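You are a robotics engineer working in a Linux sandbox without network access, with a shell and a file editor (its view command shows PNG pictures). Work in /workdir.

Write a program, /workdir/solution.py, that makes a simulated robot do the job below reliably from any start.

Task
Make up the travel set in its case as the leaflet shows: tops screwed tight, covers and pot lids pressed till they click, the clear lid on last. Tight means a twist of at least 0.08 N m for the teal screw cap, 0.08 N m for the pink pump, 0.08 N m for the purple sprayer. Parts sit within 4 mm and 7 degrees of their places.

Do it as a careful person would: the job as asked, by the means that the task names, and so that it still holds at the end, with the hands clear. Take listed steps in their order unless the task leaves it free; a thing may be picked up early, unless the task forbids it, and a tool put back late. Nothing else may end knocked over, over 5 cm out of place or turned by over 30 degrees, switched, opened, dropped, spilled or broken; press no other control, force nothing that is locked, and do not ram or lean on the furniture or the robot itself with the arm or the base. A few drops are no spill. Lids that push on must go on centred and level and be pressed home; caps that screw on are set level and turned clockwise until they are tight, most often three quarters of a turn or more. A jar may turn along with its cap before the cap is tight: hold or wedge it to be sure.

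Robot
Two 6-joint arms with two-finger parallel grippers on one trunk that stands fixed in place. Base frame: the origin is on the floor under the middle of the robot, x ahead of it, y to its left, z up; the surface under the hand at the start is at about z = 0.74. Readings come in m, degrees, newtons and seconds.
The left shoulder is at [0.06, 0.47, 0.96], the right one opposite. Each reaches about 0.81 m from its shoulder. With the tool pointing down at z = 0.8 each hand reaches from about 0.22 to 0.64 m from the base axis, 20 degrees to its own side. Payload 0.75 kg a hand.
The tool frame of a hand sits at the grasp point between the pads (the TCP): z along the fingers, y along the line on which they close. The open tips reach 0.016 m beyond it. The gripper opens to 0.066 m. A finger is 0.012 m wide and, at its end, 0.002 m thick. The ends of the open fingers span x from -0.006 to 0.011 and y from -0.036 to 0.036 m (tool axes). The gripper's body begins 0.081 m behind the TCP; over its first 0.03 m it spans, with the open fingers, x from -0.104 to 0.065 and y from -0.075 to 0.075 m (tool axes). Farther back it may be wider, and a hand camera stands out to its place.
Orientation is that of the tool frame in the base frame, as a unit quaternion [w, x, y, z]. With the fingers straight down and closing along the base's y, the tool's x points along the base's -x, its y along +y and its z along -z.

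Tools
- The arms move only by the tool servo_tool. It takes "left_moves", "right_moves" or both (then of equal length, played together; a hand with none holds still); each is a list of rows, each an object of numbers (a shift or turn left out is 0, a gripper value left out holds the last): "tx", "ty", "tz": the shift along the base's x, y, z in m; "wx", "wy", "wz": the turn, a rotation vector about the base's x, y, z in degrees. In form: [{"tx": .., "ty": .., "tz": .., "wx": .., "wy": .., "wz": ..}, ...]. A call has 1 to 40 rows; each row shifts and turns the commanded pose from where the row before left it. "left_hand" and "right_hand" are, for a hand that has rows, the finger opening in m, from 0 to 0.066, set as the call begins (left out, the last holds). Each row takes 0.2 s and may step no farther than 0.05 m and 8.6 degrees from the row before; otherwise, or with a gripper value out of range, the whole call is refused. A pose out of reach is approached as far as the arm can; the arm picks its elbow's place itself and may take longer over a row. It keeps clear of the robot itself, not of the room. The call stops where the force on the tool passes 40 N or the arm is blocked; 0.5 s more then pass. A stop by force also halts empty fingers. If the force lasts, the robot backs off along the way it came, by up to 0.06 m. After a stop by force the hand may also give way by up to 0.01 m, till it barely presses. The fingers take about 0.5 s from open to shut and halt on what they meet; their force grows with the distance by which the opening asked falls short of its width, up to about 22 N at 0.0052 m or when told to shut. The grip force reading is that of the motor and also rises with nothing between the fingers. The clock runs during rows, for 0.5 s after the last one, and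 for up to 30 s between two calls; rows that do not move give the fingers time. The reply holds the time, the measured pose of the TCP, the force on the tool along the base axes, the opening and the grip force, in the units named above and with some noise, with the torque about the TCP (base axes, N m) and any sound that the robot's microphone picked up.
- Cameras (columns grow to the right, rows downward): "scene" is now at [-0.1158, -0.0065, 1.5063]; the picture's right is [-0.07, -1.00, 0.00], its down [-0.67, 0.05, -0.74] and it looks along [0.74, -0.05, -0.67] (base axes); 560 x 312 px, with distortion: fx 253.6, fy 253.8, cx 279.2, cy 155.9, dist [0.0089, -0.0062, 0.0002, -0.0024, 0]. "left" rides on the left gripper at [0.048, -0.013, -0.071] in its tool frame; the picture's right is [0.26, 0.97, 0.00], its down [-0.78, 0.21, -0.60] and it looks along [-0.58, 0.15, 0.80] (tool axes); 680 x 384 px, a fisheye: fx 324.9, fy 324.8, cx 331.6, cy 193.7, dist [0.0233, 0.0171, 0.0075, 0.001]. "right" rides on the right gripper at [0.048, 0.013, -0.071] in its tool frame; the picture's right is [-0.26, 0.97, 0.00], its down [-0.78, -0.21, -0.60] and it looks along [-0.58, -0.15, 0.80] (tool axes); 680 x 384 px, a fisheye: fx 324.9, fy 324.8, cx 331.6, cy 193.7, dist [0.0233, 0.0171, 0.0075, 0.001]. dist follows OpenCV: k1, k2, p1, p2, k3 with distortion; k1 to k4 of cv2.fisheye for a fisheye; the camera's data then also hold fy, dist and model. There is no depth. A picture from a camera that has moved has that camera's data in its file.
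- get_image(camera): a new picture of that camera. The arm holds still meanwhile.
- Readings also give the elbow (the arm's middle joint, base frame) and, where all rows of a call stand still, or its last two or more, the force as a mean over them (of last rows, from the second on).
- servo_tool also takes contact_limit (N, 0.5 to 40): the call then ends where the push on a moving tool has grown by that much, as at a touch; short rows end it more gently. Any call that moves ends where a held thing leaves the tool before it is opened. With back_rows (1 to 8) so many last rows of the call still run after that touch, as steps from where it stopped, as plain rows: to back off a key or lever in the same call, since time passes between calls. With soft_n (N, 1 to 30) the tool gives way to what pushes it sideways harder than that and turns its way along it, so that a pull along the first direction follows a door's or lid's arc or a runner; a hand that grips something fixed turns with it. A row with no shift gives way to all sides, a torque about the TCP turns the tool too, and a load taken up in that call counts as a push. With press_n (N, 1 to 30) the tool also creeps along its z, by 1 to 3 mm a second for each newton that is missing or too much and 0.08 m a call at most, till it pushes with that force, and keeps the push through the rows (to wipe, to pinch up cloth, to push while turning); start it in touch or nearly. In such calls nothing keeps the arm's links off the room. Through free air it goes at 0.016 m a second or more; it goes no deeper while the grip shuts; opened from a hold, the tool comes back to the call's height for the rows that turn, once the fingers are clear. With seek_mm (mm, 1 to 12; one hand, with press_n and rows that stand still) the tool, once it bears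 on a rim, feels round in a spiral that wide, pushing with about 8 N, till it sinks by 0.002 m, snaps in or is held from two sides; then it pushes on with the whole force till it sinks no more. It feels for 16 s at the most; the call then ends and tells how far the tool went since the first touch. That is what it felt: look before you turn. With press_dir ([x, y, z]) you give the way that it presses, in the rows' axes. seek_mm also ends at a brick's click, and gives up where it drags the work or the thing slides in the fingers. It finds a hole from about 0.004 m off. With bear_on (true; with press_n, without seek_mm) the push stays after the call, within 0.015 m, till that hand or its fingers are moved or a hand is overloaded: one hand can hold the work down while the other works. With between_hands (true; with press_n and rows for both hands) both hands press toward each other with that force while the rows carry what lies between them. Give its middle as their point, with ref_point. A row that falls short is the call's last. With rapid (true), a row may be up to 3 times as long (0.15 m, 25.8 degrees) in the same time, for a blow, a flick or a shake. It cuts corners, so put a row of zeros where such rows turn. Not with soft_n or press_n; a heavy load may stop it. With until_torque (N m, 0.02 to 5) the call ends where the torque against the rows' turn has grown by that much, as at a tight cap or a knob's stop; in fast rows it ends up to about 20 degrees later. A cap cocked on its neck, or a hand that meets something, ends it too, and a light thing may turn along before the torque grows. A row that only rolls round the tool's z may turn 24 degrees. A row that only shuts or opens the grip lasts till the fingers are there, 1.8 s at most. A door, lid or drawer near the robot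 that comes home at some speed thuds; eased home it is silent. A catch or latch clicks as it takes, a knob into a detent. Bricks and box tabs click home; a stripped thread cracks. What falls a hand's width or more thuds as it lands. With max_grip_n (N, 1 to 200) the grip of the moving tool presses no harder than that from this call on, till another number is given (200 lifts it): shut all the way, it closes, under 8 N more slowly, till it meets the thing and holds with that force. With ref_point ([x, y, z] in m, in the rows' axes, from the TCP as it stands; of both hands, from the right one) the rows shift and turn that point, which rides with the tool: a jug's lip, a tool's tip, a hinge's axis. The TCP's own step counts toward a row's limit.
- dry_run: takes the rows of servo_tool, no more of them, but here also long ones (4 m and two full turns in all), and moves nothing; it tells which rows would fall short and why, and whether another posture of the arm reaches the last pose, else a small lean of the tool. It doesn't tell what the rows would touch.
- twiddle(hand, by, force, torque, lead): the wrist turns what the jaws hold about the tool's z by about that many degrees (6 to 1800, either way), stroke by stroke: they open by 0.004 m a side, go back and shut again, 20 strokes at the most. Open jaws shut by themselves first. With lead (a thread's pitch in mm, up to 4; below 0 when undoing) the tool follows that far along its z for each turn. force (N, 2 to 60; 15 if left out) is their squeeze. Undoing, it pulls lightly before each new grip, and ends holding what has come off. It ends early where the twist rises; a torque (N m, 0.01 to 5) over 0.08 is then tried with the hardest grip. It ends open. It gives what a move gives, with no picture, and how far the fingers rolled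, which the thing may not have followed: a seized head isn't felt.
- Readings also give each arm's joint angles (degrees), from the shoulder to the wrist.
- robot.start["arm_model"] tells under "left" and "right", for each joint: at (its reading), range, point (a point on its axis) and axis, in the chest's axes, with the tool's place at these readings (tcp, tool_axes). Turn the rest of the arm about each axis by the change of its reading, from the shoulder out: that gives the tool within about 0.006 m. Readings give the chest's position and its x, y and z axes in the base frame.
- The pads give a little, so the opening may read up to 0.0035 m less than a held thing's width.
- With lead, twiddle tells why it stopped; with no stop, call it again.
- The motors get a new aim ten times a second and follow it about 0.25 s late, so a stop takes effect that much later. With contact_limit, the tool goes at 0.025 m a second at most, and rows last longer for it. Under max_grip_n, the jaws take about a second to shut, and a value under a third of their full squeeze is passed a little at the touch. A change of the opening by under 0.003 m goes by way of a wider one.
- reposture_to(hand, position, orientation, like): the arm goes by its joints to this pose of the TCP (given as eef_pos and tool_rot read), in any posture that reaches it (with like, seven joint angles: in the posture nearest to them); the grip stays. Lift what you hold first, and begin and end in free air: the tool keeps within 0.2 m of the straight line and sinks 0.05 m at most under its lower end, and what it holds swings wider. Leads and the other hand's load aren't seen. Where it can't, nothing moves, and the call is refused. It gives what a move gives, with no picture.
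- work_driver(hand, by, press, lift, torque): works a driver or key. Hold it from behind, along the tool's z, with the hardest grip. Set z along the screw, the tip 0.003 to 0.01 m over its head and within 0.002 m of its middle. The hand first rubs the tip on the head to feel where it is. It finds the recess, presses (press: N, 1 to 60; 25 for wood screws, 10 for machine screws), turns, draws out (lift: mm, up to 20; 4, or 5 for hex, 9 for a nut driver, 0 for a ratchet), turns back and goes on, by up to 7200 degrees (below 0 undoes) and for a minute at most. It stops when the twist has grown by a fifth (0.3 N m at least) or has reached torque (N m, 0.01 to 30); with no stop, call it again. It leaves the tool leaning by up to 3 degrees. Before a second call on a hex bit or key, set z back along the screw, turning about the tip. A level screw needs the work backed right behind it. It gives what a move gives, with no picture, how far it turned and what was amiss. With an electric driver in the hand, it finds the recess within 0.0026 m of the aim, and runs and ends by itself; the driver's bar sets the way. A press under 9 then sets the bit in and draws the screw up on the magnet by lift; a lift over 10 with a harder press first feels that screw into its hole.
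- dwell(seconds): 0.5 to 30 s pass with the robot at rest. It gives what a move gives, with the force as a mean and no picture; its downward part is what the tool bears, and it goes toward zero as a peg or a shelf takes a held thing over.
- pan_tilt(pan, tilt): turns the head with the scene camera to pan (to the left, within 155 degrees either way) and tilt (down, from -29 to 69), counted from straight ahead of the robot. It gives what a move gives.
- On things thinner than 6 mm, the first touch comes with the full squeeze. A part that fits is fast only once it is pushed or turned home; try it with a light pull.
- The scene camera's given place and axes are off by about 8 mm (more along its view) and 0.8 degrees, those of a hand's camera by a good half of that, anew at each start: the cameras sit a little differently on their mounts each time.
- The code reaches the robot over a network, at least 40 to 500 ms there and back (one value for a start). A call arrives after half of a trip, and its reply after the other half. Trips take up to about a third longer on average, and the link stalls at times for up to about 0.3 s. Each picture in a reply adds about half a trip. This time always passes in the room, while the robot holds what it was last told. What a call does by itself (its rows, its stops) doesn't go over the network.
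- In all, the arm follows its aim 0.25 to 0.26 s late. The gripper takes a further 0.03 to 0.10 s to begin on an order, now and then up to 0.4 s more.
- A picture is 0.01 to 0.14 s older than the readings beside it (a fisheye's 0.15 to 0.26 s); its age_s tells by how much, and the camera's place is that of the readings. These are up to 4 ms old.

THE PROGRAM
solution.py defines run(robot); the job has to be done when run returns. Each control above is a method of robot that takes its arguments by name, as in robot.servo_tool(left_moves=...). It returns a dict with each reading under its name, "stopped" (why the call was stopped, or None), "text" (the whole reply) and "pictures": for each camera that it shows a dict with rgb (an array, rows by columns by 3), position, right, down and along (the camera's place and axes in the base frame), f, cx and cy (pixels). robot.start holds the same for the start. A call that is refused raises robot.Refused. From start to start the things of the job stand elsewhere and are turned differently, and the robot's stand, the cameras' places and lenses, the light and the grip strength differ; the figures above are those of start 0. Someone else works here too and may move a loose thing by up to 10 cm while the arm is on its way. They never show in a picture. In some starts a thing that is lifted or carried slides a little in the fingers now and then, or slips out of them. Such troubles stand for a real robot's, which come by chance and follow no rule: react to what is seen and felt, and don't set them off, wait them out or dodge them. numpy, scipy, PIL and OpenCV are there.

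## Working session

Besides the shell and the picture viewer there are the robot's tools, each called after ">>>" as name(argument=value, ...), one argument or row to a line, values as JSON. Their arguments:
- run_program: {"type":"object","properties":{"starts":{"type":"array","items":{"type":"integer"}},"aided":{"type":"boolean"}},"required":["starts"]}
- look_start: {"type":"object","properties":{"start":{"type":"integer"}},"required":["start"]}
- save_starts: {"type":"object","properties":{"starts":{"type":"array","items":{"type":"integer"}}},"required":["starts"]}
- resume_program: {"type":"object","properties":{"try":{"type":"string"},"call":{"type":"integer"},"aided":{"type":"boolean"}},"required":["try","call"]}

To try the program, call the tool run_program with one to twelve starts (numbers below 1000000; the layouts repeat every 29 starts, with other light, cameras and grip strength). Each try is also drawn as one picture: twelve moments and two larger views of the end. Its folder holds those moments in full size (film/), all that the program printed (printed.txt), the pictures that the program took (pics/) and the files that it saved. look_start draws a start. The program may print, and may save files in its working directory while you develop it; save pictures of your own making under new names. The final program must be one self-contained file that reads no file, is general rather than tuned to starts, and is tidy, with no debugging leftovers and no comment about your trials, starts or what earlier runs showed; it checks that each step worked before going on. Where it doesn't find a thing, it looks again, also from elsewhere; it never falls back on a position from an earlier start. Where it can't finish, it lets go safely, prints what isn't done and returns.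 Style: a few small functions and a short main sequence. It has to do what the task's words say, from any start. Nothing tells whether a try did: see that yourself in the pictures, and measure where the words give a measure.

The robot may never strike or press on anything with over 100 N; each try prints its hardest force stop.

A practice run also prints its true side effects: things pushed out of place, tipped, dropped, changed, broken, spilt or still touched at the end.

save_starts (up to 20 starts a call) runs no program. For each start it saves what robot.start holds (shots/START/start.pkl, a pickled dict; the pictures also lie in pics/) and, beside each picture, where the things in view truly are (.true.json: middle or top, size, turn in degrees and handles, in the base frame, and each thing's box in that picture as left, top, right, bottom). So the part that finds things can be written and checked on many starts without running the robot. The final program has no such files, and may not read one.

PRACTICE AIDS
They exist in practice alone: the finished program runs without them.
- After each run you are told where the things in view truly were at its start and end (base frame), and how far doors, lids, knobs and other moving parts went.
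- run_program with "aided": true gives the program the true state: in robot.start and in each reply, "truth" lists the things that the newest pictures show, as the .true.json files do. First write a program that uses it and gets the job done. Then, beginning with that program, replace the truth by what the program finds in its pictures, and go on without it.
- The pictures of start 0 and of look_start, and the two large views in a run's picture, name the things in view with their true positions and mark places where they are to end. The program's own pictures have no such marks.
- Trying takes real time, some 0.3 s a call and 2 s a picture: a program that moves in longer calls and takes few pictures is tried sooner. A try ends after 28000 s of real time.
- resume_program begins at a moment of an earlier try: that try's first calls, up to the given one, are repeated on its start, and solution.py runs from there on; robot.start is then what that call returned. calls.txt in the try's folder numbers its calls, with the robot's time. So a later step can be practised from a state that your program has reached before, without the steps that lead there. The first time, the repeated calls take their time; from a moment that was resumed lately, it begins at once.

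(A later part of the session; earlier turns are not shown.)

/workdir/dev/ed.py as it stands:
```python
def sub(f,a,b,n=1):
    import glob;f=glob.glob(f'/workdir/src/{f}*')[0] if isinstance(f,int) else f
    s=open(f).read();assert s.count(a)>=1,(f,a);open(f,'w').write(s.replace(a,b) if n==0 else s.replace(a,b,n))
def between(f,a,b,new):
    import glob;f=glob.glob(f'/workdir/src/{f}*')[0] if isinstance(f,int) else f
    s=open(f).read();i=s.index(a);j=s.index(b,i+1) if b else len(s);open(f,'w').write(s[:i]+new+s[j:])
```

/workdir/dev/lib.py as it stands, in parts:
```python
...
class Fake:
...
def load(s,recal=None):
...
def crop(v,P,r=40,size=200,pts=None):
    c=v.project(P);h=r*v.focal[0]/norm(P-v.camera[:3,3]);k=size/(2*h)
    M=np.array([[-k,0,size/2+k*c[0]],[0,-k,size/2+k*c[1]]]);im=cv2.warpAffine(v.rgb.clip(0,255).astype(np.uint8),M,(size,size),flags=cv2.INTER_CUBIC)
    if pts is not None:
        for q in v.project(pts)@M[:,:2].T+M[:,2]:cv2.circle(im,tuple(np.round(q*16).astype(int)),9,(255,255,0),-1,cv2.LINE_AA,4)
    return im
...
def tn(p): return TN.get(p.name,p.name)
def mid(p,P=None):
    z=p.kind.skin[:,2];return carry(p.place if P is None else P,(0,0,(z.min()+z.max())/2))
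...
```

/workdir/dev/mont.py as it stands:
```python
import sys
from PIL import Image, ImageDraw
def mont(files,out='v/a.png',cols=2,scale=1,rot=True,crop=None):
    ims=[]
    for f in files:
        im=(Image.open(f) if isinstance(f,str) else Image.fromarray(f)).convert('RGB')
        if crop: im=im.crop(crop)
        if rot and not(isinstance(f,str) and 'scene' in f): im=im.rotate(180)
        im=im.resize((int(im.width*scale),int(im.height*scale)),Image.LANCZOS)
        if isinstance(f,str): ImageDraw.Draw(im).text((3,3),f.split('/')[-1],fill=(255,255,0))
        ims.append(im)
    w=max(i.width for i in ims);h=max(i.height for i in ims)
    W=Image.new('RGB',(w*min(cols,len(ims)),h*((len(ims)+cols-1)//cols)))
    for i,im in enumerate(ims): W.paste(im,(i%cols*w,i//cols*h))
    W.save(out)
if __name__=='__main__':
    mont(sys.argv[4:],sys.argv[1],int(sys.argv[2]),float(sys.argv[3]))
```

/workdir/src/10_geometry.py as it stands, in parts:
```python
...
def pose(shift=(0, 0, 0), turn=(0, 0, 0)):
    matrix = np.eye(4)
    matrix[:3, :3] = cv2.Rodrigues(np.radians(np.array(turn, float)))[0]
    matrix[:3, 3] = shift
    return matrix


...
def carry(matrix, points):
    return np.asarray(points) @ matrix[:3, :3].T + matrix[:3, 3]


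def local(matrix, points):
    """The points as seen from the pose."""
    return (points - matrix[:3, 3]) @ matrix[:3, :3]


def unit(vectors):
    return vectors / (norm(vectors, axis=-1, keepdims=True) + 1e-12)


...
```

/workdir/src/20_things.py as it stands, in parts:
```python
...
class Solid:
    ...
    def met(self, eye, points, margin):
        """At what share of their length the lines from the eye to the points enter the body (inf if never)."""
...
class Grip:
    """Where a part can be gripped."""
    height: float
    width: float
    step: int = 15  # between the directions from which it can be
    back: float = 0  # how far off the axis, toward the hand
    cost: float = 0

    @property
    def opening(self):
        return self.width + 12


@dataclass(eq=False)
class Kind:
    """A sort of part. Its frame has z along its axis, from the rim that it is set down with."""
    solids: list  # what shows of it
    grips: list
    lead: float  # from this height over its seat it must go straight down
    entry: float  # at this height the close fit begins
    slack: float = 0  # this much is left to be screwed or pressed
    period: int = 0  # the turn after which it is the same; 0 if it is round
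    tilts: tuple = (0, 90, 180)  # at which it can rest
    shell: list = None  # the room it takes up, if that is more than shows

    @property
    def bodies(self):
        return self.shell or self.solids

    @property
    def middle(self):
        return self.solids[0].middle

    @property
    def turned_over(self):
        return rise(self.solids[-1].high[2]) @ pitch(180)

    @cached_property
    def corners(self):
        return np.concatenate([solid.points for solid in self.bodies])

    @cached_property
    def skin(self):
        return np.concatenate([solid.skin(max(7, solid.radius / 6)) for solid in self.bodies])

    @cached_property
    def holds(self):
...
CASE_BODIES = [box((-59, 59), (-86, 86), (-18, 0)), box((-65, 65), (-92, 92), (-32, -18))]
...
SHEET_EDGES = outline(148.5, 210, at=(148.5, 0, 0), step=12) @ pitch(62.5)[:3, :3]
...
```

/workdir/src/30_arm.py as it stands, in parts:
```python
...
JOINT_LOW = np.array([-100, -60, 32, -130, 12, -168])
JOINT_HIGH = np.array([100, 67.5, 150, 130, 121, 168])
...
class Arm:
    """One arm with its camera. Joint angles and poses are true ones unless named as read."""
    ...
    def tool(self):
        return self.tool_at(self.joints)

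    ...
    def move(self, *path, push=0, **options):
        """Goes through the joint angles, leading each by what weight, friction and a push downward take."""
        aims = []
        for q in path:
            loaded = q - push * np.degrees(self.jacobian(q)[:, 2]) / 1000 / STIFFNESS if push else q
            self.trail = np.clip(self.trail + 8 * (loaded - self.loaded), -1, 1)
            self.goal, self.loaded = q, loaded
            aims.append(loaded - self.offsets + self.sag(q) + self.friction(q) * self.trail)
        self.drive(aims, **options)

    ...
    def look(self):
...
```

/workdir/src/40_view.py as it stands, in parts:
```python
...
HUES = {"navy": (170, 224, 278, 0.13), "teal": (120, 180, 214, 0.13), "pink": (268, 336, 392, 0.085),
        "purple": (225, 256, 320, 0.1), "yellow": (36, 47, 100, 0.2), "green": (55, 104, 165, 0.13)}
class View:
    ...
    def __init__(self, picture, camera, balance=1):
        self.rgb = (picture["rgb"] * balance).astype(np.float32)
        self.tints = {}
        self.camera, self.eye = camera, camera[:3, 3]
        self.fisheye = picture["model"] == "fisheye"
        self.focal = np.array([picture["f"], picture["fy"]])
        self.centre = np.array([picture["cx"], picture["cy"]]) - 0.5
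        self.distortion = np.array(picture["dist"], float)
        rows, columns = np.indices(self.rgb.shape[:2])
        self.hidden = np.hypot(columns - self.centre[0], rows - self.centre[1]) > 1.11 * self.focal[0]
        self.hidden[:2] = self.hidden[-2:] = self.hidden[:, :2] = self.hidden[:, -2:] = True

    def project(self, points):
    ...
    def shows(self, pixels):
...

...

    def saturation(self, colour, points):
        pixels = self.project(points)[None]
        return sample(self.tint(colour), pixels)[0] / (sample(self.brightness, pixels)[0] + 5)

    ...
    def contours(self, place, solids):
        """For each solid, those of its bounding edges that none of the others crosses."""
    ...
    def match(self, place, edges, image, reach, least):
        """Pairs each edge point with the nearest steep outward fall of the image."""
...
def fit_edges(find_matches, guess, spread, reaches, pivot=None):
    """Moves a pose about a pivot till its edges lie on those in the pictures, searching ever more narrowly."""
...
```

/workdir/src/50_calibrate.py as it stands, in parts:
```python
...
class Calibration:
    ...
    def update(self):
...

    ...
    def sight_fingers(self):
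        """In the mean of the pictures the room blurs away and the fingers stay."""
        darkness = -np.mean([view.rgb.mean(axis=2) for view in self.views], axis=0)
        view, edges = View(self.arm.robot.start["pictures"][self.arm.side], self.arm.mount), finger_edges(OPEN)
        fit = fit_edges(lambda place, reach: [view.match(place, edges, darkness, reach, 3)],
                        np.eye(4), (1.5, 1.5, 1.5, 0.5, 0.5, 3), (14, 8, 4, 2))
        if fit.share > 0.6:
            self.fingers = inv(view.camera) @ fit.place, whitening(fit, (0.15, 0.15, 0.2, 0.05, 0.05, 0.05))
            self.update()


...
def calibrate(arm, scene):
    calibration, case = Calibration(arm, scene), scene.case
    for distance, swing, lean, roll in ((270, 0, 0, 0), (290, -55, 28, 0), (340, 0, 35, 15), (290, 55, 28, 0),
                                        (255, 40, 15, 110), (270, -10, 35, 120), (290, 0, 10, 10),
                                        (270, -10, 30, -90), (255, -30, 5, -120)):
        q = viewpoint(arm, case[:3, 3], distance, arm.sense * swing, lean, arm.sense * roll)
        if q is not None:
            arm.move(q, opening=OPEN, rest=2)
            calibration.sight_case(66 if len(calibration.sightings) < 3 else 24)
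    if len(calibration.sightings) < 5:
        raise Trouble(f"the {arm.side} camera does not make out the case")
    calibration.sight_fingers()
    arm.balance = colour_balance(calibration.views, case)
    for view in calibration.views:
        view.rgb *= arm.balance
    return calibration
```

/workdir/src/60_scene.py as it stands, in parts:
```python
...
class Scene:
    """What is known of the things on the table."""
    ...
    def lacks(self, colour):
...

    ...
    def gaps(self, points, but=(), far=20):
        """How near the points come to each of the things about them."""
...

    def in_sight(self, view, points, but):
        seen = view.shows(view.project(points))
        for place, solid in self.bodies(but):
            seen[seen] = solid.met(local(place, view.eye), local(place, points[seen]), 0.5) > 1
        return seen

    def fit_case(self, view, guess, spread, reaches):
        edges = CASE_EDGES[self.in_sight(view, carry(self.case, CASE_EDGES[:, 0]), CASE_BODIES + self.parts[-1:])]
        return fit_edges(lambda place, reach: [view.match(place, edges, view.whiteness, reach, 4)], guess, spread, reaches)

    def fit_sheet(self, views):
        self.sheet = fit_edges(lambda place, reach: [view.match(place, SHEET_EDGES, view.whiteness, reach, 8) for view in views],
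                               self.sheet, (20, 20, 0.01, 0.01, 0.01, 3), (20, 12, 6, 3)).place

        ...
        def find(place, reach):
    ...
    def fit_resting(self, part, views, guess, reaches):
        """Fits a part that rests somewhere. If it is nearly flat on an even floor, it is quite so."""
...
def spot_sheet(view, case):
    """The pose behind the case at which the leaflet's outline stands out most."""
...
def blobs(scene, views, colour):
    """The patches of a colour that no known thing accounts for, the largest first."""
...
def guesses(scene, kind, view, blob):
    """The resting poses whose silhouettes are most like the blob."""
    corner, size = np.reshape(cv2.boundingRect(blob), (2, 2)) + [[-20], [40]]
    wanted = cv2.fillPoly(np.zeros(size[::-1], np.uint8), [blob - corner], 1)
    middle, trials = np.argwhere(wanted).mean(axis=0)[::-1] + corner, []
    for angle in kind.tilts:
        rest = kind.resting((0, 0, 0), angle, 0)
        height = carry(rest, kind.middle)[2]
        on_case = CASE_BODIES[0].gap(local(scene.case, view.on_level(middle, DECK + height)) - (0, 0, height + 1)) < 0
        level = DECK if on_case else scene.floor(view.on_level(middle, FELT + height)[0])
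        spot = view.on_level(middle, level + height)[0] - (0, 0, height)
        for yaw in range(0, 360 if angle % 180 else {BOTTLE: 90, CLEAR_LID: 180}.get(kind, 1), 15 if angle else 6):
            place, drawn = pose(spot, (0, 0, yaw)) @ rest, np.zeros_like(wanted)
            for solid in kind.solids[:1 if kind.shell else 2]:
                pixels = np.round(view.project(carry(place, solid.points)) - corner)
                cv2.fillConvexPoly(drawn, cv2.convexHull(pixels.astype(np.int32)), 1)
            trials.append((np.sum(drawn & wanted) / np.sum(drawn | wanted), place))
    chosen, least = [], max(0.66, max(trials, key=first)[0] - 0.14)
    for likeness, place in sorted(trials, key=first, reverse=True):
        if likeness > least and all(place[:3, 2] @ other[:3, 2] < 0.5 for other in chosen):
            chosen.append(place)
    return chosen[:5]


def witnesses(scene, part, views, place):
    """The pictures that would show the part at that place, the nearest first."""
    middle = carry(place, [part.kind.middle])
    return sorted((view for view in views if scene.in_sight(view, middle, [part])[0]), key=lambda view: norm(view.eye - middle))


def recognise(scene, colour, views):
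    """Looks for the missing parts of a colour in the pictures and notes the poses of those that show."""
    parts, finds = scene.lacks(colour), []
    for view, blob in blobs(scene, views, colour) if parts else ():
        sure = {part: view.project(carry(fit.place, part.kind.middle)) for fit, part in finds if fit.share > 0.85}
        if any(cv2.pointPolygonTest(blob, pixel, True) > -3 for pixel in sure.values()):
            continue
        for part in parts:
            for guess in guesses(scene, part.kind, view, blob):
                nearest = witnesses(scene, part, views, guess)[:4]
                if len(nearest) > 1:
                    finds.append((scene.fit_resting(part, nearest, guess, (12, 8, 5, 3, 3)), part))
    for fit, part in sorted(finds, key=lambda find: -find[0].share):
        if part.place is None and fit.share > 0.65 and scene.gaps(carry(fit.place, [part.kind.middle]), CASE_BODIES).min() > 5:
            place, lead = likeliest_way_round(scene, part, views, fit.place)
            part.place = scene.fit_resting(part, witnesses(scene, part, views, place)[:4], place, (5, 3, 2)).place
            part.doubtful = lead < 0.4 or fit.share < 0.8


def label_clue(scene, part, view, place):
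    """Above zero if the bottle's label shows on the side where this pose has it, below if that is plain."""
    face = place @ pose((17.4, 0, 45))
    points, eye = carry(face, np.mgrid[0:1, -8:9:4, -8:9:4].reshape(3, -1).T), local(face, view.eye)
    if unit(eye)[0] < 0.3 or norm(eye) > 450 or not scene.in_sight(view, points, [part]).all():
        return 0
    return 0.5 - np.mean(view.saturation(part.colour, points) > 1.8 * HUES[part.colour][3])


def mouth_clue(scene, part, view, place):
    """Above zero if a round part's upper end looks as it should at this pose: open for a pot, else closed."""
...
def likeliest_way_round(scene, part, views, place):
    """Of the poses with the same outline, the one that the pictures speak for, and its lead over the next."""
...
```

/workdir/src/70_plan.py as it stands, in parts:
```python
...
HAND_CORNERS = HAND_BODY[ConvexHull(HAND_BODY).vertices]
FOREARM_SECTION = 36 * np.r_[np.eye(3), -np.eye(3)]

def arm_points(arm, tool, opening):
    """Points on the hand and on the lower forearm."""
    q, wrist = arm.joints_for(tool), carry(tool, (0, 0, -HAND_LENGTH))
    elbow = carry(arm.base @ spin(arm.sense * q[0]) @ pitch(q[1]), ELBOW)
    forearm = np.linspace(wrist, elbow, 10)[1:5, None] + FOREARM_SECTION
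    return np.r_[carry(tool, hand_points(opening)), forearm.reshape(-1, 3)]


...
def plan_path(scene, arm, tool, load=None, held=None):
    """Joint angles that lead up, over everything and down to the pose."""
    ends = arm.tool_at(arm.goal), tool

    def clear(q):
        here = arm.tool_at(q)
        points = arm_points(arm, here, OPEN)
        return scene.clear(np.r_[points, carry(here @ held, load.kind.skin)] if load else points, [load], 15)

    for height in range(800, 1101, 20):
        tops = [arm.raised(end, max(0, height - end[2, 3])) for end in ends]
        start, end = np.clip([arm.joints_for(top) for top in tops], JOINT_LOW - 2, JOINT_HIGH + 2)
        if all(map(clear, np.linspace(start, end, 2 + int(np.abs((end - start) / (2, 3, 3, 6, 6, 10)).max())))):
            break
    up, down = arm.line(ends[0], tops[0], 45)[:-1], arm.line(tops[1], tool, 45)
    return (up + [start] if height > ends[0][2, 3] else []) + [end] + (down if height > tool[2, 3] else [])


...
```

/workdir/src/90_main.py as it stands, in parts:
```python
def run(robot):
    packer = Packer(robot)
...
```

>>> run_program(
  starts=[1,2,3,4,5,6,7,8,9,10],
  aided=true,
)

```text
start 1: the simulator could not run this start; take another

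start 2: the simulator could not run this start; take another

start 3: the simulator could not run this start; take another

start 4: the program ran to its end; ended at 171 s after 92 calls; force stops 0; side effects: none; picture: runs/025_start4/film.png
truly, at the start (base frame, m): teal travel bottle middle [0.419, 0.263, 0.79], turned 172.0 degrees; pink travel bottle middle [0.327, 0.484, 0.79], turned -179.0 degrees; purple travel bottle middle [0.336, 0.557, 0.782], turned -143.0 degrees; yellow travel pot middle [0.351, -0.068, 0.768], turned -37.0 degrees; green travel pot middle [0.383, 0.006, 0.768], turned -109.0 degrees; clear case lid middle [0.514, 0.426, 0.816], turned 68.0 degrees; teal screw cap middle [0.382, 0.077, 0.757], turned 46.0 degrees; pink pump middle [0.548, -0.328, 0.753], turned 30.0 degrees; purple sprayer middle [0.322, -0.263, 0.761], turned -21.0 degrees; pink pump cover middle [0.411, -0.1, 0.762], turned -105.0 degrees; purple sprayer cover middle [0.32, -0.208, 0.762], turned 21.0 degrees; yellow pot lid middle [0.512, -0.194, 0.756], turned -16.0 degrees; green pot lid middle [0.521, -0.26, 0.756], turned 27.0 degrees; brown felt board middle [0.455, 0.118, 0.771], turned -90.0 degrees; travel case middle [0.495, 0.118, 0.764], turned -90.0 degrees
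truly, at the end (base frame, m): teal travel bottle middle [0.419, 0.263, 0.79], turned 172.0 degrees; pink travel bottle middle [0.327, 0.484, 0.79], turned -179.0 degrees; purple travel bottle middle [0.336, 0.557, 0.782], turned -143.0 degrees; yellow travel pot middle [0.351, -0.068, 0.768], turned -37.0 degrees; green travel pot middle [0.383, 0.006, 0.768], turned -109.0 degrees; clear case lid middle [0.514, 0.426, 0.816], turned 68.0 degrees; teal screw cap middle [0.382, 0.077, 0.757], turned 46.0 degrees; pink pump middle [0.548, -0.328, 0.753], turned 30.0 degrees; purple sprayer middle [0.322, -0.263, 0.761], turned -21.0 degrees; pink pump cover middle [0.411, -0.1, 0.762], turned -105.0 degrees; purple sprayer cover middle [0.32, -0.208, 0.762], turned 21.0 degrees; yellow pot lid middle [0.512, -0.194, 0.756], turned -16.0 degrees; green pot lid middle [0.521, -0.26, 0.756], turned 27.0 degrees; travel case middle [0.495, 0.118, 0.764], turned -90.0 degrees

start 5: the program ran to its end; ended at 147 s after 88 calls; force stops 0; side effects: none; picture: runs/025_start5/film.png
truly, at the start (base frame, m): teal travel bottle middle [0.531, 0.146, 0.79], turned -91.0 degrees; pink travel bottle middle [0.311, 0.336, 0.79], turned 175.0 degrees; purple travel bottle middle [0.358, 0.433, 0.782], turned 7.0 degrees; yellow travel pot middle [0.572, 0.226, 0.768], turned 162.0 degrees; green travel pot middle [0.393, 0.295, 0.768], turned -72.0 degrees; clear case lid middle [0.521, 0.372, 0.816], turned -69.0 degrees; teal screw cap middle [0.399, -0.032, 0.757], turned 151.0 degrees; pink pump middle [0.328, -0.118, 0.76], turned 130.0 degrees; purple sprayer middle [0.596, -0.044, 0.76], turned 40.0 degrees; pink pump cover middle [0.31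, -0.281, 0.762], turned 171.0 degrees; purple sprayer cover middle [0.434, -0.238, 0.762], turned 13.0 degrees; yellow pot lid middle [0.554, -0.354, 0.756], turned -85.0 degrees; green pot lid middle [0.309, -0.051, 0.756], turned 63.0 degrees; brown felt board middle [0.455, 0.018, 0.771], turned -90.0 degrees; travel case middle [0.495, 0.018, 0.764], turned -90.0 degrees
truly, at the end (base frame, m): teal travel bottle middle [0.531, 0.146, 0.79], turned -91.0 degrees; pink travel bottle middle [0.311, 0.336, 0.79], turned 175.0 degrees; purple travel bottle middle [0.358, 0.433, 0.782], turned 7.0 degrees; yellow travel pot middle [0.572, 0.226, 0.768], turned 162.0 degrees; green travel pot middle [0.393, 0.295, 0.768], turned -72.0 degrees; clear case lid middle [0.521, 0.372, 0.816], turned -69.0 degrees; teal screw cap middle [0.399, -0.032, 0.757], turned 151.0 degrees; pink pump middle [0.328, -0.118, 0.76], turned 130.0 degrees; purple sprayer middle [0.596, -0.044, 0.76], turned 40.0 degrees; pink pump cover middle [0.31, -0.281, 0.762], turned 171.0 degrees; purple sprayer cover middle [0.434, -0.238, 0.762], turned 13.0 degrees; yellow pot lid middle [0.554, -0.354, 0.756], turned -85.0 degrees; green pot lid middle [0.309, -0.051, 0.756], turned 63.0 degrees; travel case middle [0.495, 0.018, 0.764], turned -90.0 degrees; brown felt board middle [0.455, 0.018, 0.771], turned -90.0 degrees

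start 6: the program ran to its end; ended at 122 s after 80 calls; force stops 0; side effects: none; picture: runs/025_start6/film.png
truly, at the start (base frame, m): teal travel bottle middle [0.31, 0.252, 0.79], turned 29.0 degrees; pink travel bottle middle [0.355, 0.521, 0.757], turned 18.0 degrees; purple travel bottle middle [0.308, 0.18, 0.79], turned -39.0 degrees; yellow travel pot middle [0.313, -0.071, 0.768], turned -142.0 degrees; green travel pot middle [0.412, 0.254, 0.768], turned -165.0 degrees; clear case lid middle [0.536, 0.415, 0.816], turned 65.0 degrees; pink pump middle [0.481, -0.357, 0.753], turned -144.0 degrees; purple sprayer middle [0.615, 0.067, 0.758], turned -3.0 degrees; pink pump cover middle [0.464, -0.085, 0.762], turned 81.0 degrees; purple sprayer cover middle [0.35, -0.333, 0.754], turned 111.0 degrees; yellow pot lid middle [0.556, -0.308, 0.756], turned -176.0 degrees; green pot lid middle [0.6, -0.116, 0.756], turned 109.0 degrees; travel case middle [0.495, 0.068, 0.764], turned -90.0 degrees; brown felt board middle [0.455, 0.068, 0.771], turned -90.0 degrees
truly, at the end (base frame, m): teal travel bottle middle [0.31, 0.252, 0.79], turned 29.0 degrees; pink travel bottle middle [0.355, 0.521, 0.757], turned 18.0 degrees; purple travel bottle middle [0.308, 0.18, 0.79], turned -39.0 degrees; yellow travel pot middle [0.313, -0.071, 0.768], turned -142.0 degrees; green travel pot middle [0.412, 0.254, 0.768], turned -165.0 degrees; clear case lid middle [0.536, 0.415, 0.816], turned 65.0 degrees; pink pump middle [0.481, -0.357, 0.753], turned -144.0 degrees; purple sprayer middle [0.615, 0.067, 0.758], turned -3.0 degrees; pink pump cover middle [0.464, -0.085, 0.762], turned 81.0 degrees; purple sprayer cover middle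 [0.35, -0.333, 0.754], turned 111.0 degrees; yellow pot lid middle [0.556, -0.308, 0.756], turned -176.0 degrees; green pot lid middle [0.6, -0.116, 0.756], turned 109.0 degrees

start 7: the simulator could not run this start; take another

start 8: the program ran to its end; ended at 163 s after 88 calls; force stops 0; side effects: none; picture: runs/025_start8/film.png
truly, at the start (base frame, m): teal travel bottle middle [0.408, 0.312, 0.79], turned 11.0 degrees; pink travel bottle middle [0.363, 0.03, 0.79], turned 101.0 degrees; purple travel bottle middle [0.5, 0.454, 0.757], turned -102.0 degrees; yellow travel pot middle [0.594, 0.148, 0.768], turned -91.0 degrees; green travel pot middle [0.311, -0.101, 0.768], turned 1.0 degrees; clear case lid middle [0.525, 0.273, 0.816], turned -90.0 degrees; teal screw cap middle [0.507, -0.193, 0.757], turned 161.0 degrees; pink pump middle [0.635, -0.034, 0.753], turned -160.0 degrees; purple sprayer middle [0.388, -0.167, 0.76], turned 29.0 degrees; pink pump cover middle [0.275, -0.012, 0.753], turned -87.0 degrees; purple sprayer cover middle [0.332, -0.308, 0.762], turned -48.0 degrees; yellow pot lid middle [0.505, -0.264, 0.756], turned -131.0 degrees; green pot lid middle [0.614, -0.183, 0.755], turned -76.0 degrees; brown felt board middle [0.455, 0.018, 0.771], turned -90.0 degrees; travel case middle [0.495, 0.018, 0.764], turned -90.0 degrees
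truly, at the end (base frame, m): teal travel bottle middle [0.408, 0.312, 0.79], turned 11.0 degrees; pink travel bottle middle [0.363, 0.03, 0.79], turned 101.0 degrees; purple travel bottle middle [0.5, 0.454, 0.757], turned -102.0 degrees; yellow travel pot middle [0.594, 0.148, 0.768], turned -91.0 degrees; green travel pot middle [0.311, -0.101, 0.768], turned 1.0 degrees; clear case lid middle [0.525, 0.273, 0.816], turned -90.0 degrees; teal screw cap middle [0.507, -0.193, 0.757], turned 161.0 degrees; pink pump middle [0.635, -0.034, 0.753], turned -160.0 degrees; purple sprayer middle [0.388, -0.167, 0.76], turned 29.0 degrees; pink pump cover middle [0.275, -0.012, 0.753], turned -87.0 degrees; purple sprayer cover middle [0.332, -0.308, 0.762], turned -48.0 degrees; yellow pot lid middle [0.505, -0.264, 0.756], turned -131.0 degrees; green pot lid middle [0.614, -0.183, 0.755], turned -76.0 degrees; travel set leaflet middle [0.755, 0.139, 0.873], turned -92.0 degrees; travel case middle [0.495, 0.018, 0.764], turned -90.0 degrees

start 9: the program ran to its end; ended at 171 s after 104 calls; force stops 0; side effects: none; picture: runs/025_start9/film.png
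truly, at the start (base frame, m): teal travel bottle middle [0.347, 0.284, 0.79], turned 19.0 degrees; pink travel bottle middle [0.308, 0.474, 0.79], turned 58.0 degrees; purple travel bottle middle [0.308, 0.536, 0.782], turned 2.0 degrees; yellow travel pot middle [0.332, 0.165, 0.768], turned 95.0 degrees; green travel pot middle [0.316, 0.016, 0.768], turned 175.0 degrees; clear case lid middle [0.515, 0.456, 0.816], turned 63.0 degrees; teal screw cap middle [0.431, -0.122, 0.757], turned 17.0 degrees; purple sprayer middle [0.471, -0.184, 0.76], turned 165.0 degrees; pink pump cover middle [0.504, -0.286, 0.753], turned 5.0 degrees; purple sprayer cover middle [0.446, -0.001, 0.762], turned -177.0 degrees; yellow pot lid middle [0.588, -0.056, 0.756], turned -9.0 degrees; green pot lid middle [0.58, -0.252, 0.756], turned 154.0 degrees; brown felt board middle [0.455, 0.118, 0.771], turned -90.0 degrees; travel case middle [0.495, 0.118, 0.764], turned -90.0 degrees
truly, at the end (base frame, m): teal travel bottle middle [0.347, 0.284, 0.79], turned 19.0 degrees; pink travel bottle middle [0.308, 0.474, 0.79], turned 58.0 degrees; purple travel bottle middle [0.308, 0.536, 0.782], turned 2.0 degrees; yellow travel pot middle [0.332, 0.165, 0.768], turned 95.0 degrees; green travel pot middle [0.316, 0.016, 0.768], turned 175.0 degrees; clear case lid middle [0.515, 0.456, 0.816], turned 63.0 degrees; teal screw cap middle [0.431, -0.122, 0.757], turned 17.0 degrees; pink pump middle [0.598, -0.162, 0.76], turned 6.0 degrees; purple sprayer middle [0.471, -0.184, 0.76], turned 165.0 degrees; pink pump cover middle [0.504, -0.286, 0.753], turned 5.0 degrees; purple sprayer cover middle [0.446, -0.001, 0.762], turned -177.0 degrees; yellow pot lid middle [0.588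, -0.056, 0.756], turned -9.0 degrees; green pot lid middle [0.58, -0.252, 0.756], turned 154.0 degrees; travel case middle [0.495, 0.118, 0.764], turned -90.0 degrees; travel set leaflet middle [0.776, 0.116, 0.873], turned -91.0 degrees; brown felt board middle [0.455, 0.118, 0.771], turned -90.0 degrees

start 10: the program crashed; ended at 146 s after 85 calls; force stops 0; side effects: none; picture: runs/025_start10/film.png
truly, at the start (base frame, m): teal travel bottle middle [0.431, 0.17, 0.79], turned -78.0 degrees; pink travel bottle middle [0.355, 0.482, 0.782], turned -14.0 degrees; purple travel bottle middle [0.443, 0.223, 0.79], turned -175.0 degrees; yellow travel pot middle [0.541, 0.155, 0.768], turned 136.0 degrees; green travel pot middle [0.305, -0.129, 0.768], turned 0.0 degrees; clear case lid middle [0.511, 0.404, 0.816], turned 77.0 degrees; teal screw cap middle [0.444, -0.402, 0.749], turned -9.0 degrees; pink pump middle [0.605, 0.006, 0.76], turned -168.0 degrees; purple sprayer middle [0.452, -0.189, 0.76], turned -27.0 degrees; pink pump cover middle [0.639, -0.144, 0.753], turned 99.0 degrees; purple sprayer cover middle [0.552, -0.15, 0.762], turned 161.0 degrees; yellow pot lid middle [0.502, -0.308, 0.756], turned 38.0 degrees; green pot lid middle [0.581, -0.371, 0.754], turned 121.0 degrees; travel case middle [0.495, 0.018, 0.764], turned -90.0 degrees; brown felt board middle [0.455, 0.018, 0.771], turned -90.0 degrees; pink t-shirt middle [0.734, -0.506, 0.781], its own corners (two of the hem, then the upper outer ends) [[0.815, -0.51, 0.745], [0.729, -0.529, 0.746], [0.713, -0.424, 0.755], [0.792, -0.565, 0.75]], the middle of its top edge [0.639, -0.453, 0.746], 16% lying open
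truly, at the end (base frame, m): teal travel bottle middle [0.431, 0.17, 0.79], turned -78.0 degrees; pink travel bottle middle [0.355, 0.482, 0.782], turned -14.0 degrees; purple travel bottle middle [0.443, 0.223, 0.79], turned -175.0 degrees; yellow travel pot middle [0.541, 0.155, 0.768], turned 136.0 degrees; green travel pot middle [0.305, -0.129, 0.768], turned 0.0 degrees; clear case lid middle [0.511, 0.404, 0.816], turned 77.0 degrees; teal screw cap middle [0.444, -0.402, 0.749], turned -9.0 degrees; pink pump middle [0.605, 0.006, 0.76], turned -168.0 degrees; purple sprayer middle [0.452, -0.189, 0.76], turned -27.0 degrees; pink pump cover middle [0.639, -0.144, 0.753], turned 99.0 degrees; purple sprayer cover middle [0.552, -0.15, 0.762], turned 161.0 degrees; yellow pot lid middle [0.502, -0.308, 0.756], turned 38.0 degrees; green pot lid middle [0.581, -0.371, 0.754], turned 121.0 degrees
Traceback (most recent call last):
  File "solution.py", line 1613, in run
    w.get_bearings();audit(w.scene);dump(w,'state.pkl');log('end cpu',time.process_time());pickle.dump((D,TRUTH),open('views.pkl','wb'))
    ~~~~~~~~~~~~~~^^
  File "solution.py", line 1314, in get_bearings
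    self.take_stock(views)
    ~~~~~~~~~~~~~~~^^^^^^^
  File "solution.py", line 1594, in g
    log(name,show(self,*a,**k));return f(self,*a,**k)
                                       ~^^^^^^^^^^^^^
  File "solution.py", line 1327, in take_stock
    views += self.look_round(spot)
             ~~~~~~~~~~~~~~~^^^^^^
  File "solution.py", line 1594, in g
    log(name,show(self,*a,**k));return f(self,*a,**k)
                                       ~^^^^^^^^^^^^^
  File "solution.py", line 1280, in look_round
    self.look_at(target, carry(spin(yaw + 90 * side), (120, 0, 200)))
    ~~~~~~~~~~~~^^^^^^^^^^^^^^^^^^^^^^^^^^^^^^^^^^^^^^^^^^^^^^^^^^^^^
  File "solution.py", line 1275, in look_at
    self.travel(*plan_view(self.scene, self.arms, self.arm, target, offset), opening=2, rest=2)
    ~~~~~~~~~~~^^^^^^^^^^^^^^^^^^^^^^^^^^^^^^^^^^^^^^^^^^^^^^^^^^^^^^^^^^^^^^^^^^^^^^^^^^^^^^^^
  File "solution.py", line 1267, in travel
    arm.move(*plan_path(self.scene, arm, tool, self.load, self.held), pace=36 if self.load else 48, **options)
    ~~~~~~~~^^^^^^^^^^^^^^^^^^^^^^^^^^^^^^^^^^^^^^^^^^^^^^^^^^^^^^^^^^^^^^^^^^^^^^^^^^^^^^^^^^^^^^^^^^^^^^^^^^
  File "solution.py", line 503, in move
    self.drive(aims, **options)
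    ~~~~~~~~~~^^^^^^^^^^^^^^^^^
  File "solution.py", line 492, in drive
    raise Trouble(self.stopped)
<run_path>.Trouble: stopped in row 9 (left hand): the arm was blocked (upper arm on something outside); the commanded pose is now the measured one
```

```bash
cd /workdir; for d in runs/025*; do echo $d $(cat $d/log.txt | sed -E 's/ +/ /g; s/look_round/LR/; s/\.[0-9]*([] ])/\1/g' | tr '\n' ';'); done
```

```text
runs/025_start1 124 take_stock cpu 9;
runs/025_start10 136 take_stock cpu 8;136 LR [269 384 874 ];146 !! the left upper arm leant on something, up to 47 N | hardest press of base, trunk or arm so far: 47 N | stops so far: 1 | stopped in row 9 (left hand): the arm was blocked (upper arm on something outsi;
runs/025_start2 128 take_stock cpu 9;
runs/025_start3 120 take_stock cpu 9;
runs/025_start4 133 take_stock cpu 97;133 LR [313 497 780];152 LR [322 570 772];161 !! left hand out of reach, approached as far as the arm can: row 4 (row 4: joint 5 at its end (1 is at the shoulder); short by 0 m and 0 degrees);170 end cpu 115.653870032;
runs/025_start5 130 take_stock cpu 9;130 LR [376 446 772];147 end cpu 119.839405161;
runs/025_start6 122 take_stock cpu 9;122 end cpu 108.496970916;
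runs/025_start7 138 take_stock cpu 9;
runs/025_start8 143 take_stock cpu 8;143 LR [513 447 757];162 end cpu 115.590593676;
runs/025_start9 120 take_stock cpu 9;120 LR [309 527 768 ];136 LR [ 506 -291 752];153 LR [517 450 874];170 end cpu 112.831999433;
```

```bash
cd /workdir && cat >> dev/lib.py <<'E'
def restore(path,s=0):
    d=pickle.load(open(path,'rb'));R=Fake(s%29);arms=[Arm(R,h) for h in('left','right')]
    for a,v in zip(arms,d['arms']):vars(a).update(v)
    sc=Scene(d['scene']['case'],d['scene']['sheet']);vars(sc).update(d['scene'])
    for p,v in zip(sc.parts,d['parts']):vars(p).update(v)
    return sc,arms
def surveyed(s):
    d=sorted(glob.glob(f'/workdir/runs/*_start{s}/views.pkl'))[-1][:-10];sc,arms=restore(d+'/state.pkl',s);D,T=pickle.load(open(d+'/views.pkl','rb'));V=[]
    for x in D:
        a=arms[x['side']=='right'];a.reading,a.opening=x['reading'],x['w'];p=dict(x['pic'],rgb=cv2.imdecode(x['pic']['rgb'],1));a.robot.get_image=lambda camera:dict(pictures={camera:p});V.append(a.look())
    W=sc.case@inv(pose(np.r_[np.array(T['travel case']['centre'][:2])*1000,780]))
    for t in T.values():t['c']=carry(W,np.array(t['centre'])*1000)
    return sc,arms,V,T
E
cat > dev/c4.py <<'E'
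exec(open('dev/lib.py').read())
import cProfile,pstats,time
sc,arms,V,T=surveyed(6)
for p in sc.parts:p.place=None
def f():
    for c in HUES:recognise(sc,c,V)
t=time.time();c=time.process_time();cProfile.run('f()','/tmp/prof');print(time.time()-t,time.process_time()-c,len(sc.missing));pstats.Stats('/tmp/prof').sort_stats('cumtime').print_stats(26)
E
OMP_NUM_THREADS=1 python dev/c4.py | cut -c1-130 | grep -v '^$'; python dev/c4.py | head -1; python -c "
import numpy,cv2;c=numpy.show_config('dicts');print(c['Build Dependencies']['blas'],cv2.getNumThreads());print([l for l in cv2.getBuildInformation().split('\n') if 'Parallel' in l])"; free -g; tail -3 runs/025_start10/calls.txt | cut -c1-200
```

```text
15.86312484741211 15.894367888 0
Tue Dec 22 16:18:17 2026    /tmp/prof
         10508323 function calls in 15.860 seconds
   Ordered by: cumulative time
   List reduced from 291 to 26 due to restriction <26>
   ncalls  tottime  percall  cumtime  percall filename:lineno(function)
        1    0.000    0.000   15.861   15.861 {built-in method builtins.exec}
        1    0.000    0.000   15.861   15.861 <string>:1(<module>)
        1    0.000    0.000   15.861   15.861 /workdir/dev/c4.py:5(f)
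        6    0.004    0.001   15.861    2.644 /workdir/src/60_scene.py:160(recognise)
      106    0.003    0.000   11.187    0.106 /workdir/src/60_scene.py:82(fit_resting)
      206    0.001    0.000   11.166    0.054 /workdir/src/60_scene.py:66(fit)
      206    0.011    0.000   11.160    0.054 /workdir/src/40_view.py:156(fit_edges)
      704    0.123    0.000    6.588    0.009 /workdir/src/60_scene.py:70(find)
     6979    0.458    0.000    5.384    0.001 /workdir/src/60_scene.py:52(in_sight)
   139678    2.606    0.000    4.786    0.000 /workdir/src/20_things.py:39(met)
      704    0.076    0.000    4.524    0.006 /workdir/src/10_geometry.py:89(solve)
    17600    0.096    0.000    4.394    0.000 /workdir/src/40_view.py:165(residual)
   141000    0.309    0.000    4.076    0.000 /workdir/src/40_view.py:144(errors)
   181354    2.803    0.000    3.797    0.000 /workdir/src/40_view.py:39(project)
      708    0.003    0.000    2.719    0.004 {built-in method builtins.sorted}
      109    0.000    0.000    2.718    0.025 /workdir/src/60_scene.py:154(witnesses)
     1423    0.002    0.000    2.709    0.002 /workdir/src/60_scene.py:157(<genexpr>)
     6052    0.483    0.000    2.247    0.000 /workdir/src/40_view.py:114(match)
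     8868    0.070    0.000    1.650    0.000 /workdir/src/40_view.py:98(contours)
   829513    1.312    0.000    1.312    0.000 {method 'reduce' of 'numpy.ufunc' objects}
   166892    0.384    0.000    1.189    0.000 /workdir/src/10_geometry.py:76(unit)
      269    0.118    0.000    1.021    0.004 /workdir/src/60_scene.py:130(guesses)
     6052    0.191    0.000    0.876    0.000 /workdir/src/20_things.py:49(contour)
     5872    0.026    0.000    0.741    0.000 {built-in method builtins.sum}
     6052    0.064    0.000    0.693    0.000 /workdir/src/40_view.py:107(edge_pixels)
16.22689199447632 16.262573493999998 0
['  Parallel framework:            pthreads']
               total        used        free      shared  buff/cache   available
Mem:               3           0           3           0           0           3
Swap:              0           0           0
83 142.7 s servo_tool
84 143.2 s get_image
85 146.2 s servo_tool
```

```bash
cd /workdir && dmesg 2>/dev/null | grep -i "killed process" | tail -4 | cut -c1-150; python - <<'E'
exec(open('dev/ed.py').read())
sub(40,'''        self.rgb = (picture["rgb"] * balance).astype(np.float32)
        self.tints = {}
''','''        self.raw, self.balance = np.asarray(picture["rgb"], np.uint8), balance
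''')
sub(40,"np.indices(self.rgb.shape[:2])","np.indices(self.raw.shape[:2])")
between(40,"    @cached_property\n    def whiteness","    def saturation",'''    @property
    def rgb(self):
        return self.raw * np.float32(self.balance)

    @property
    @lru_cache(maxsize=6)
    def whiteness(self):
        return np.minimum.reduce(cv2.split(self.rgb))

    @property
    @lru_cache(maxsize=6)
    def brightness(self):
        return np.maximum.reduce(cv2.split(self.rgb))

    @lru_cache(maxsize=10)
    def tint(self, colour):
        """How much of the colour each pixel has."""
        low, hue, high = np.radians(HUES[colour][:3])
        shares = [np.sin(np.radians([0, 120, 240]) - end) / np.sin(hue - end) for end in (low, high)]
        return np.minimum(*cv2.split(cv2.transform(self.rgb, np.array(shares)))).clip(0)

''')
sub(50,"        view.rgb *= arm.balance\n","        view.balance = arm.balance\n")
sub(50,"darkness = -np.mean([view.rgb.mean(axis=2) for view in self.views], axis=0)","darkness = -sum(view.rgb.mean(axis=2) for view in self.views) / len(self.views)")
between(60,"    def in_sight","    def fit_case",'''    def in_sight(self, view, points, but):
        seen, bodies = view.shows(view.project(points)), self.bodies(but)
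        middles = np.array([carry(place, solid.middle) for place, solid in bodies]) - view.eye
        misses = np.sum(middles ** 2, axis=1) - (unit(points - view.eye) @ middles.T).max(axis=0, initial=0) ** 2
        for miss, (place, solid) in zip(misses, bodies):
            if miss < solid.radius ** 2 and seen.any():
                seen[seen] = solid.met(local(place, view.eye), local(place, points[seen]), 0.5) > 1
        return seen

''')
between(60,"def witnesses","def label_clue",'''def witnesses(scene, part, views, place):
    """The nearest few pictures that would show the part at that place."""
    middle = carry(place, [part.kind.middle])
    nearest = sorted(views, key=lambda view: norm(view.eye - middle))
    return list(itertools.islice((view for view in nearest if scene.in_sight(view, middle, [part])[0]), 4))


def explain(scene, parts, views, view, blob):
    """Fits of the parts to a blob, the likeliest tried first, till one is convincing."""
    trials = [(likeness, guess, part) for part in parts for likeness, guess in guesses(scene, part.kind, view, blob)]
    for _, guess, part in sorted(trials, key=first, reverse=True):
        nearest = witnesses(scene, part, views, guess)
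        if len(nearest) > 1:
            fit = scene.fit_resting(part, nearest, guess, (12, 8, 5, 3, 3))
            yield fit, part
            if fit.share > 0.93:
                return


def recognise(scene, colour, views):
    """Looks for the missing parts of a colour in the pictures and notes the poses of those that show."""
    parts, finds = scene.lacks(colour), []
    for view, blob in blobs(scene, views, colour) if parts else ():
        sure = {part: view.project(carry(fit.place, part.kind.middle)) for fit, part in finds if fit.share > 0.85}
        if all(cv2.pointPolygonTest(blob, pixel, True) < -3 for pixel in sure.values()) and len(finds) < 40:
            finds += explain(scene, [part for part in parts if part not in sure], views, view, blob)
    for fit, part in sorted(finds, key=lambda find: -find[0].share):
        if part.place is None and fit.share > 0.65 and scene.gaps(carry(fit.place, [part.kind.middle]), CASE_BODIES).min() > 5:
            place, lead = likeliest_way_round(scene, part, views, fit.place)
            part.place = scene.fit_resting(part, witnesses(scene, part, views, place), place, (5, 3, 2)).place
            part.doubtful = lead < 0.4 or fit.share < 0.8
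    return finds


''')
sub(60,"all(place[:3, 2] @ other[:3, 2] < 0.5 for other in chosen):\n            chosen.append(place)","all(place[:3, 2] @ other[:3, 2] < 0.5 for _, other in chosen):\n            chosen.append((likeness, place))")
sub(60,"self.sheet = fit_edges(lambda place, reach: [view.match(place, SHEET_EDGES, view.whiteness, reach, 8) for view in views],","views = sorted(views, key=lambda view: -view.shows(view.project(carry(self.sheet, SHEET_EDGES[:, 0]))).sum())[:6]\n        self.sheet = fit_edges(lambda place, reach: [view.match(place, SHEET_EDGES, view.whiteness, reach, 8) for view in views],")
sub(70,'''    """Points on the hand and on the lower forearm."""''','''    """Points on the hand, the lower forearm and the elbow."""''')
sub(70,"FOREARM_SECTION = 36 * np.r_[np.eye(3), -np.eye(3)]","STAR = np.r_[np.eye(3), -np.eye(3)]")
sub(70,"+ FOREARM_SECTION","+ 36 * STAR");sub(70,"forearm.reshape(-1, 3)]","forearm.reshape(-1, 3), elbow + STAR * (100, 100, 0)]")
sub(70,"return (up + [start] if height > ends[0][2, 3] else []) + [end] + (down if height > tool[2, 3] else [])","return (up + [start] if height > ends[0][2, 3] else []) + [end] + (down if height > tool[2, 3] else [])")
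sub(30,"        for q in path:\n","        for q in np.clip(path, JOINT_LOW - (20, 20, 20, 40, 20, 3), JOINT_HIGH + (20, 2, 20, 40, 2, 3)):\n")
E
cat > dev/c5.py <<'E'
exec(open('dev/lib.py').read())
ims=[]
for s in(21,1,18,9):
    V,case,T,sv,A=load(s);sc=Scene(case,spot_sheet(sv,case));vs=[v for v in V if v.tag in('survey','cal')];p=sc.parts[-1]
    F=recognise(sc,'navy',vs);t=T[tn(p)];print(s,t['tilt'],[(round(f.share,2),round(norm(mid(p,f.place)-t['c']),1)) for f,_ in F])
    f=max(F,key=lambda f:f[0].share)[0]
    for v in witnesses(sc,p,vs,f.place):ims.append(crop(v,mid(p,f.place),150,330,np.concatenate([carry(f.place,e[::2,0]) for _,e in v.contours(f.place,p.kind.solids)])))
mont(ims[:8],'v/a.png',4,1,False)
for s in(4,5,6,8,9):
    sc,arms=restore(f'runs/025_start{s}/state.pkl');print([a.offsets for a in arms])
E
OMP_NUM_THREADS=1 /usr/bin/env time -v python dev/c4.py 2>&1 | cut -c1-130 | grep -v '^$' | grep -E "^[0-9]|Maximum|src/" | head -14; python dev/c5.py
```

```text
21 4 [(0.09, np.float64(403.0)), (0.09, np.float64(367.7)), (0.8, np.float64(0.7)), (0.09, np.float64(378.3)), (0.12, np.float64(609.4))]
1 3 [(0.81, np.float64(0.9)), (0.13, np.float64(237.9))]
18 0 [(0.67, np.float64(1.0)), (0.67, np.float64(1.0)), (0.67, np.float64(1.0)), (0.09, np.float64(617.8))]
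9 0 [(0.85, np.float64(0.8)), (0.85, np.float64(0.8)), (0.1, np.float64(392.5)), (0.85, np.float64(0.8)), (0.05, np.float64(275.0)), (0.06, np.float64(320.6)), (0.85, np.float64(0.8)), (0.06, np.float64(592.5))]
[array([-0.57,  0.05,  0.4 ,  3.6 , -0.11,  0.24]), array([ 0.5 ,  0.49, -0.1 , -3.72, -2.9 , -0.42])]
[array([-0.27,  0.32,  0.13,  1.72, -1.17, -1.26]), array([-0.35,  0.15,  0.27,  2.46, -0.08, -2.18])]
[array([-0.03, -0.33,  0.01,  0.27, -1.24,  1.74]), array([ 0.04,  0.02, -0.75,  0.13, -1.89,  1.16])]
[array([ 0.  ,  0.02,  0.02,  0.01, -0.71,  1.76]), array([-0.5 , -0.06,  0.66,  3.72,  1.17, -3.6 ])]
[array([ 0.28, -0.01, -0.02, -1.85,  0.06, -2.01]), array([ 0.04, -0.1 , -0.02, -0.32, -0.42,  1.53])]
```

View /workdir/v/a.png

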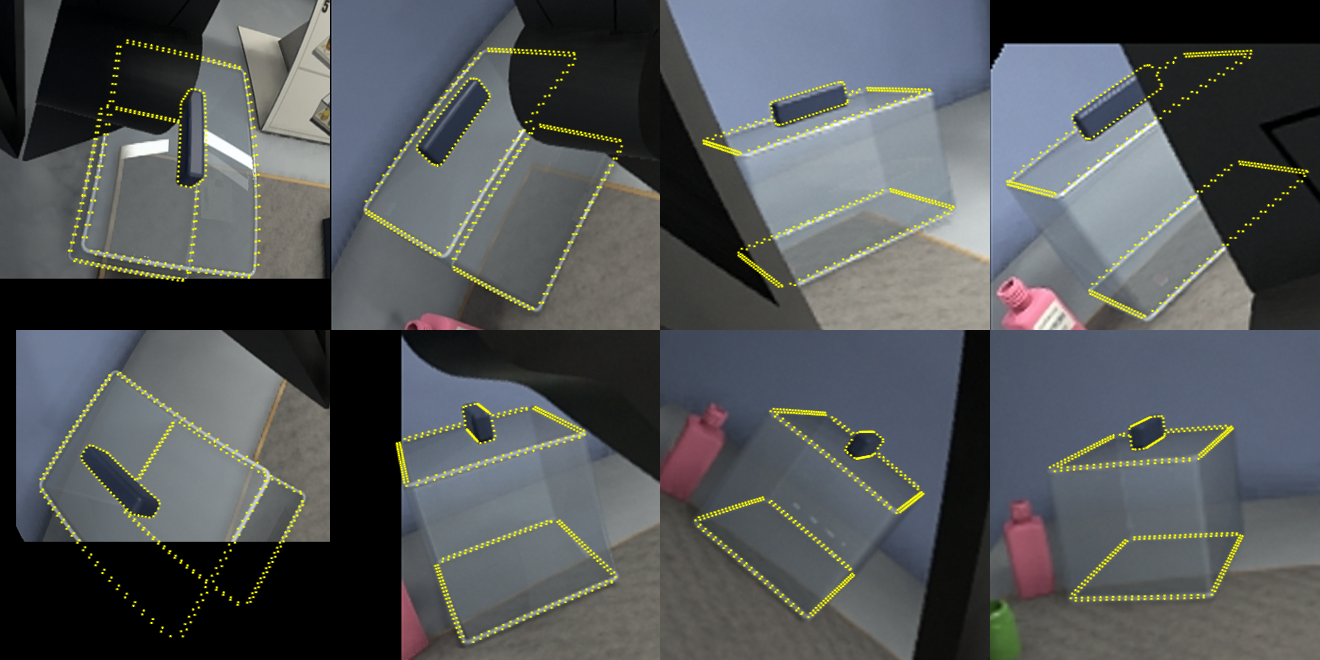

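```bash
cd /workdir && echo "import resource;print(resource.getrusage(0).ru_maxrss/1e3,'MB')" >> dev/c4.py; python dev/c4.py 2>&1 | cut -c1-130 | grep -v '^$' | grep -E "^[0-9]|src/" | sed -n '1,12p;$p'; python dev/mont.py v/b.png 4 .55 $(ls runs/025_start10/pics/*.png | sed -n '29,40p')
```

```text
7.042102098464966 7.078005482 0
        6    0.002    0.000    7.040    1.173 /workdir/src/60_scene.py:177(recognise)
       54    0.002    0.000    4.831    0.089 /workdir/src/60_scene.py:86(fit_resting)
      106    0.001    0.000    4.821    0.045 /workdir/src/60_scene.py:70(fit)
      106    0.005    0.000    4.819    0.045 /workdir/src/40_view.py:160(fit_edges)
      188    0.001    0.000    4.346    0.023 /workdir/src/60_scene.py:165(explain)
      348    0.073    0.000    2.546    0.007 /workdir/src/60_scene.py:74(find)
      348    0.037    0.000    2.250    0.006 /workdir/src/10_geometry.py:89(solve)
     8700    0.045    0.000    2.186    0.000 /workdir/src/40_view.py:169(residual)
    73650    0.149    0.000    2.038    0.000 /workdir/src/40_view.py:148(errors)
    92962    1.366    0.000    1.854    0.000 /workdir/src/40_view.py:38(project)
        6    0.014    0.002    1.322    0.220 /workdir/src/60_scene.py:113(blobs)
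179.58 MB
```

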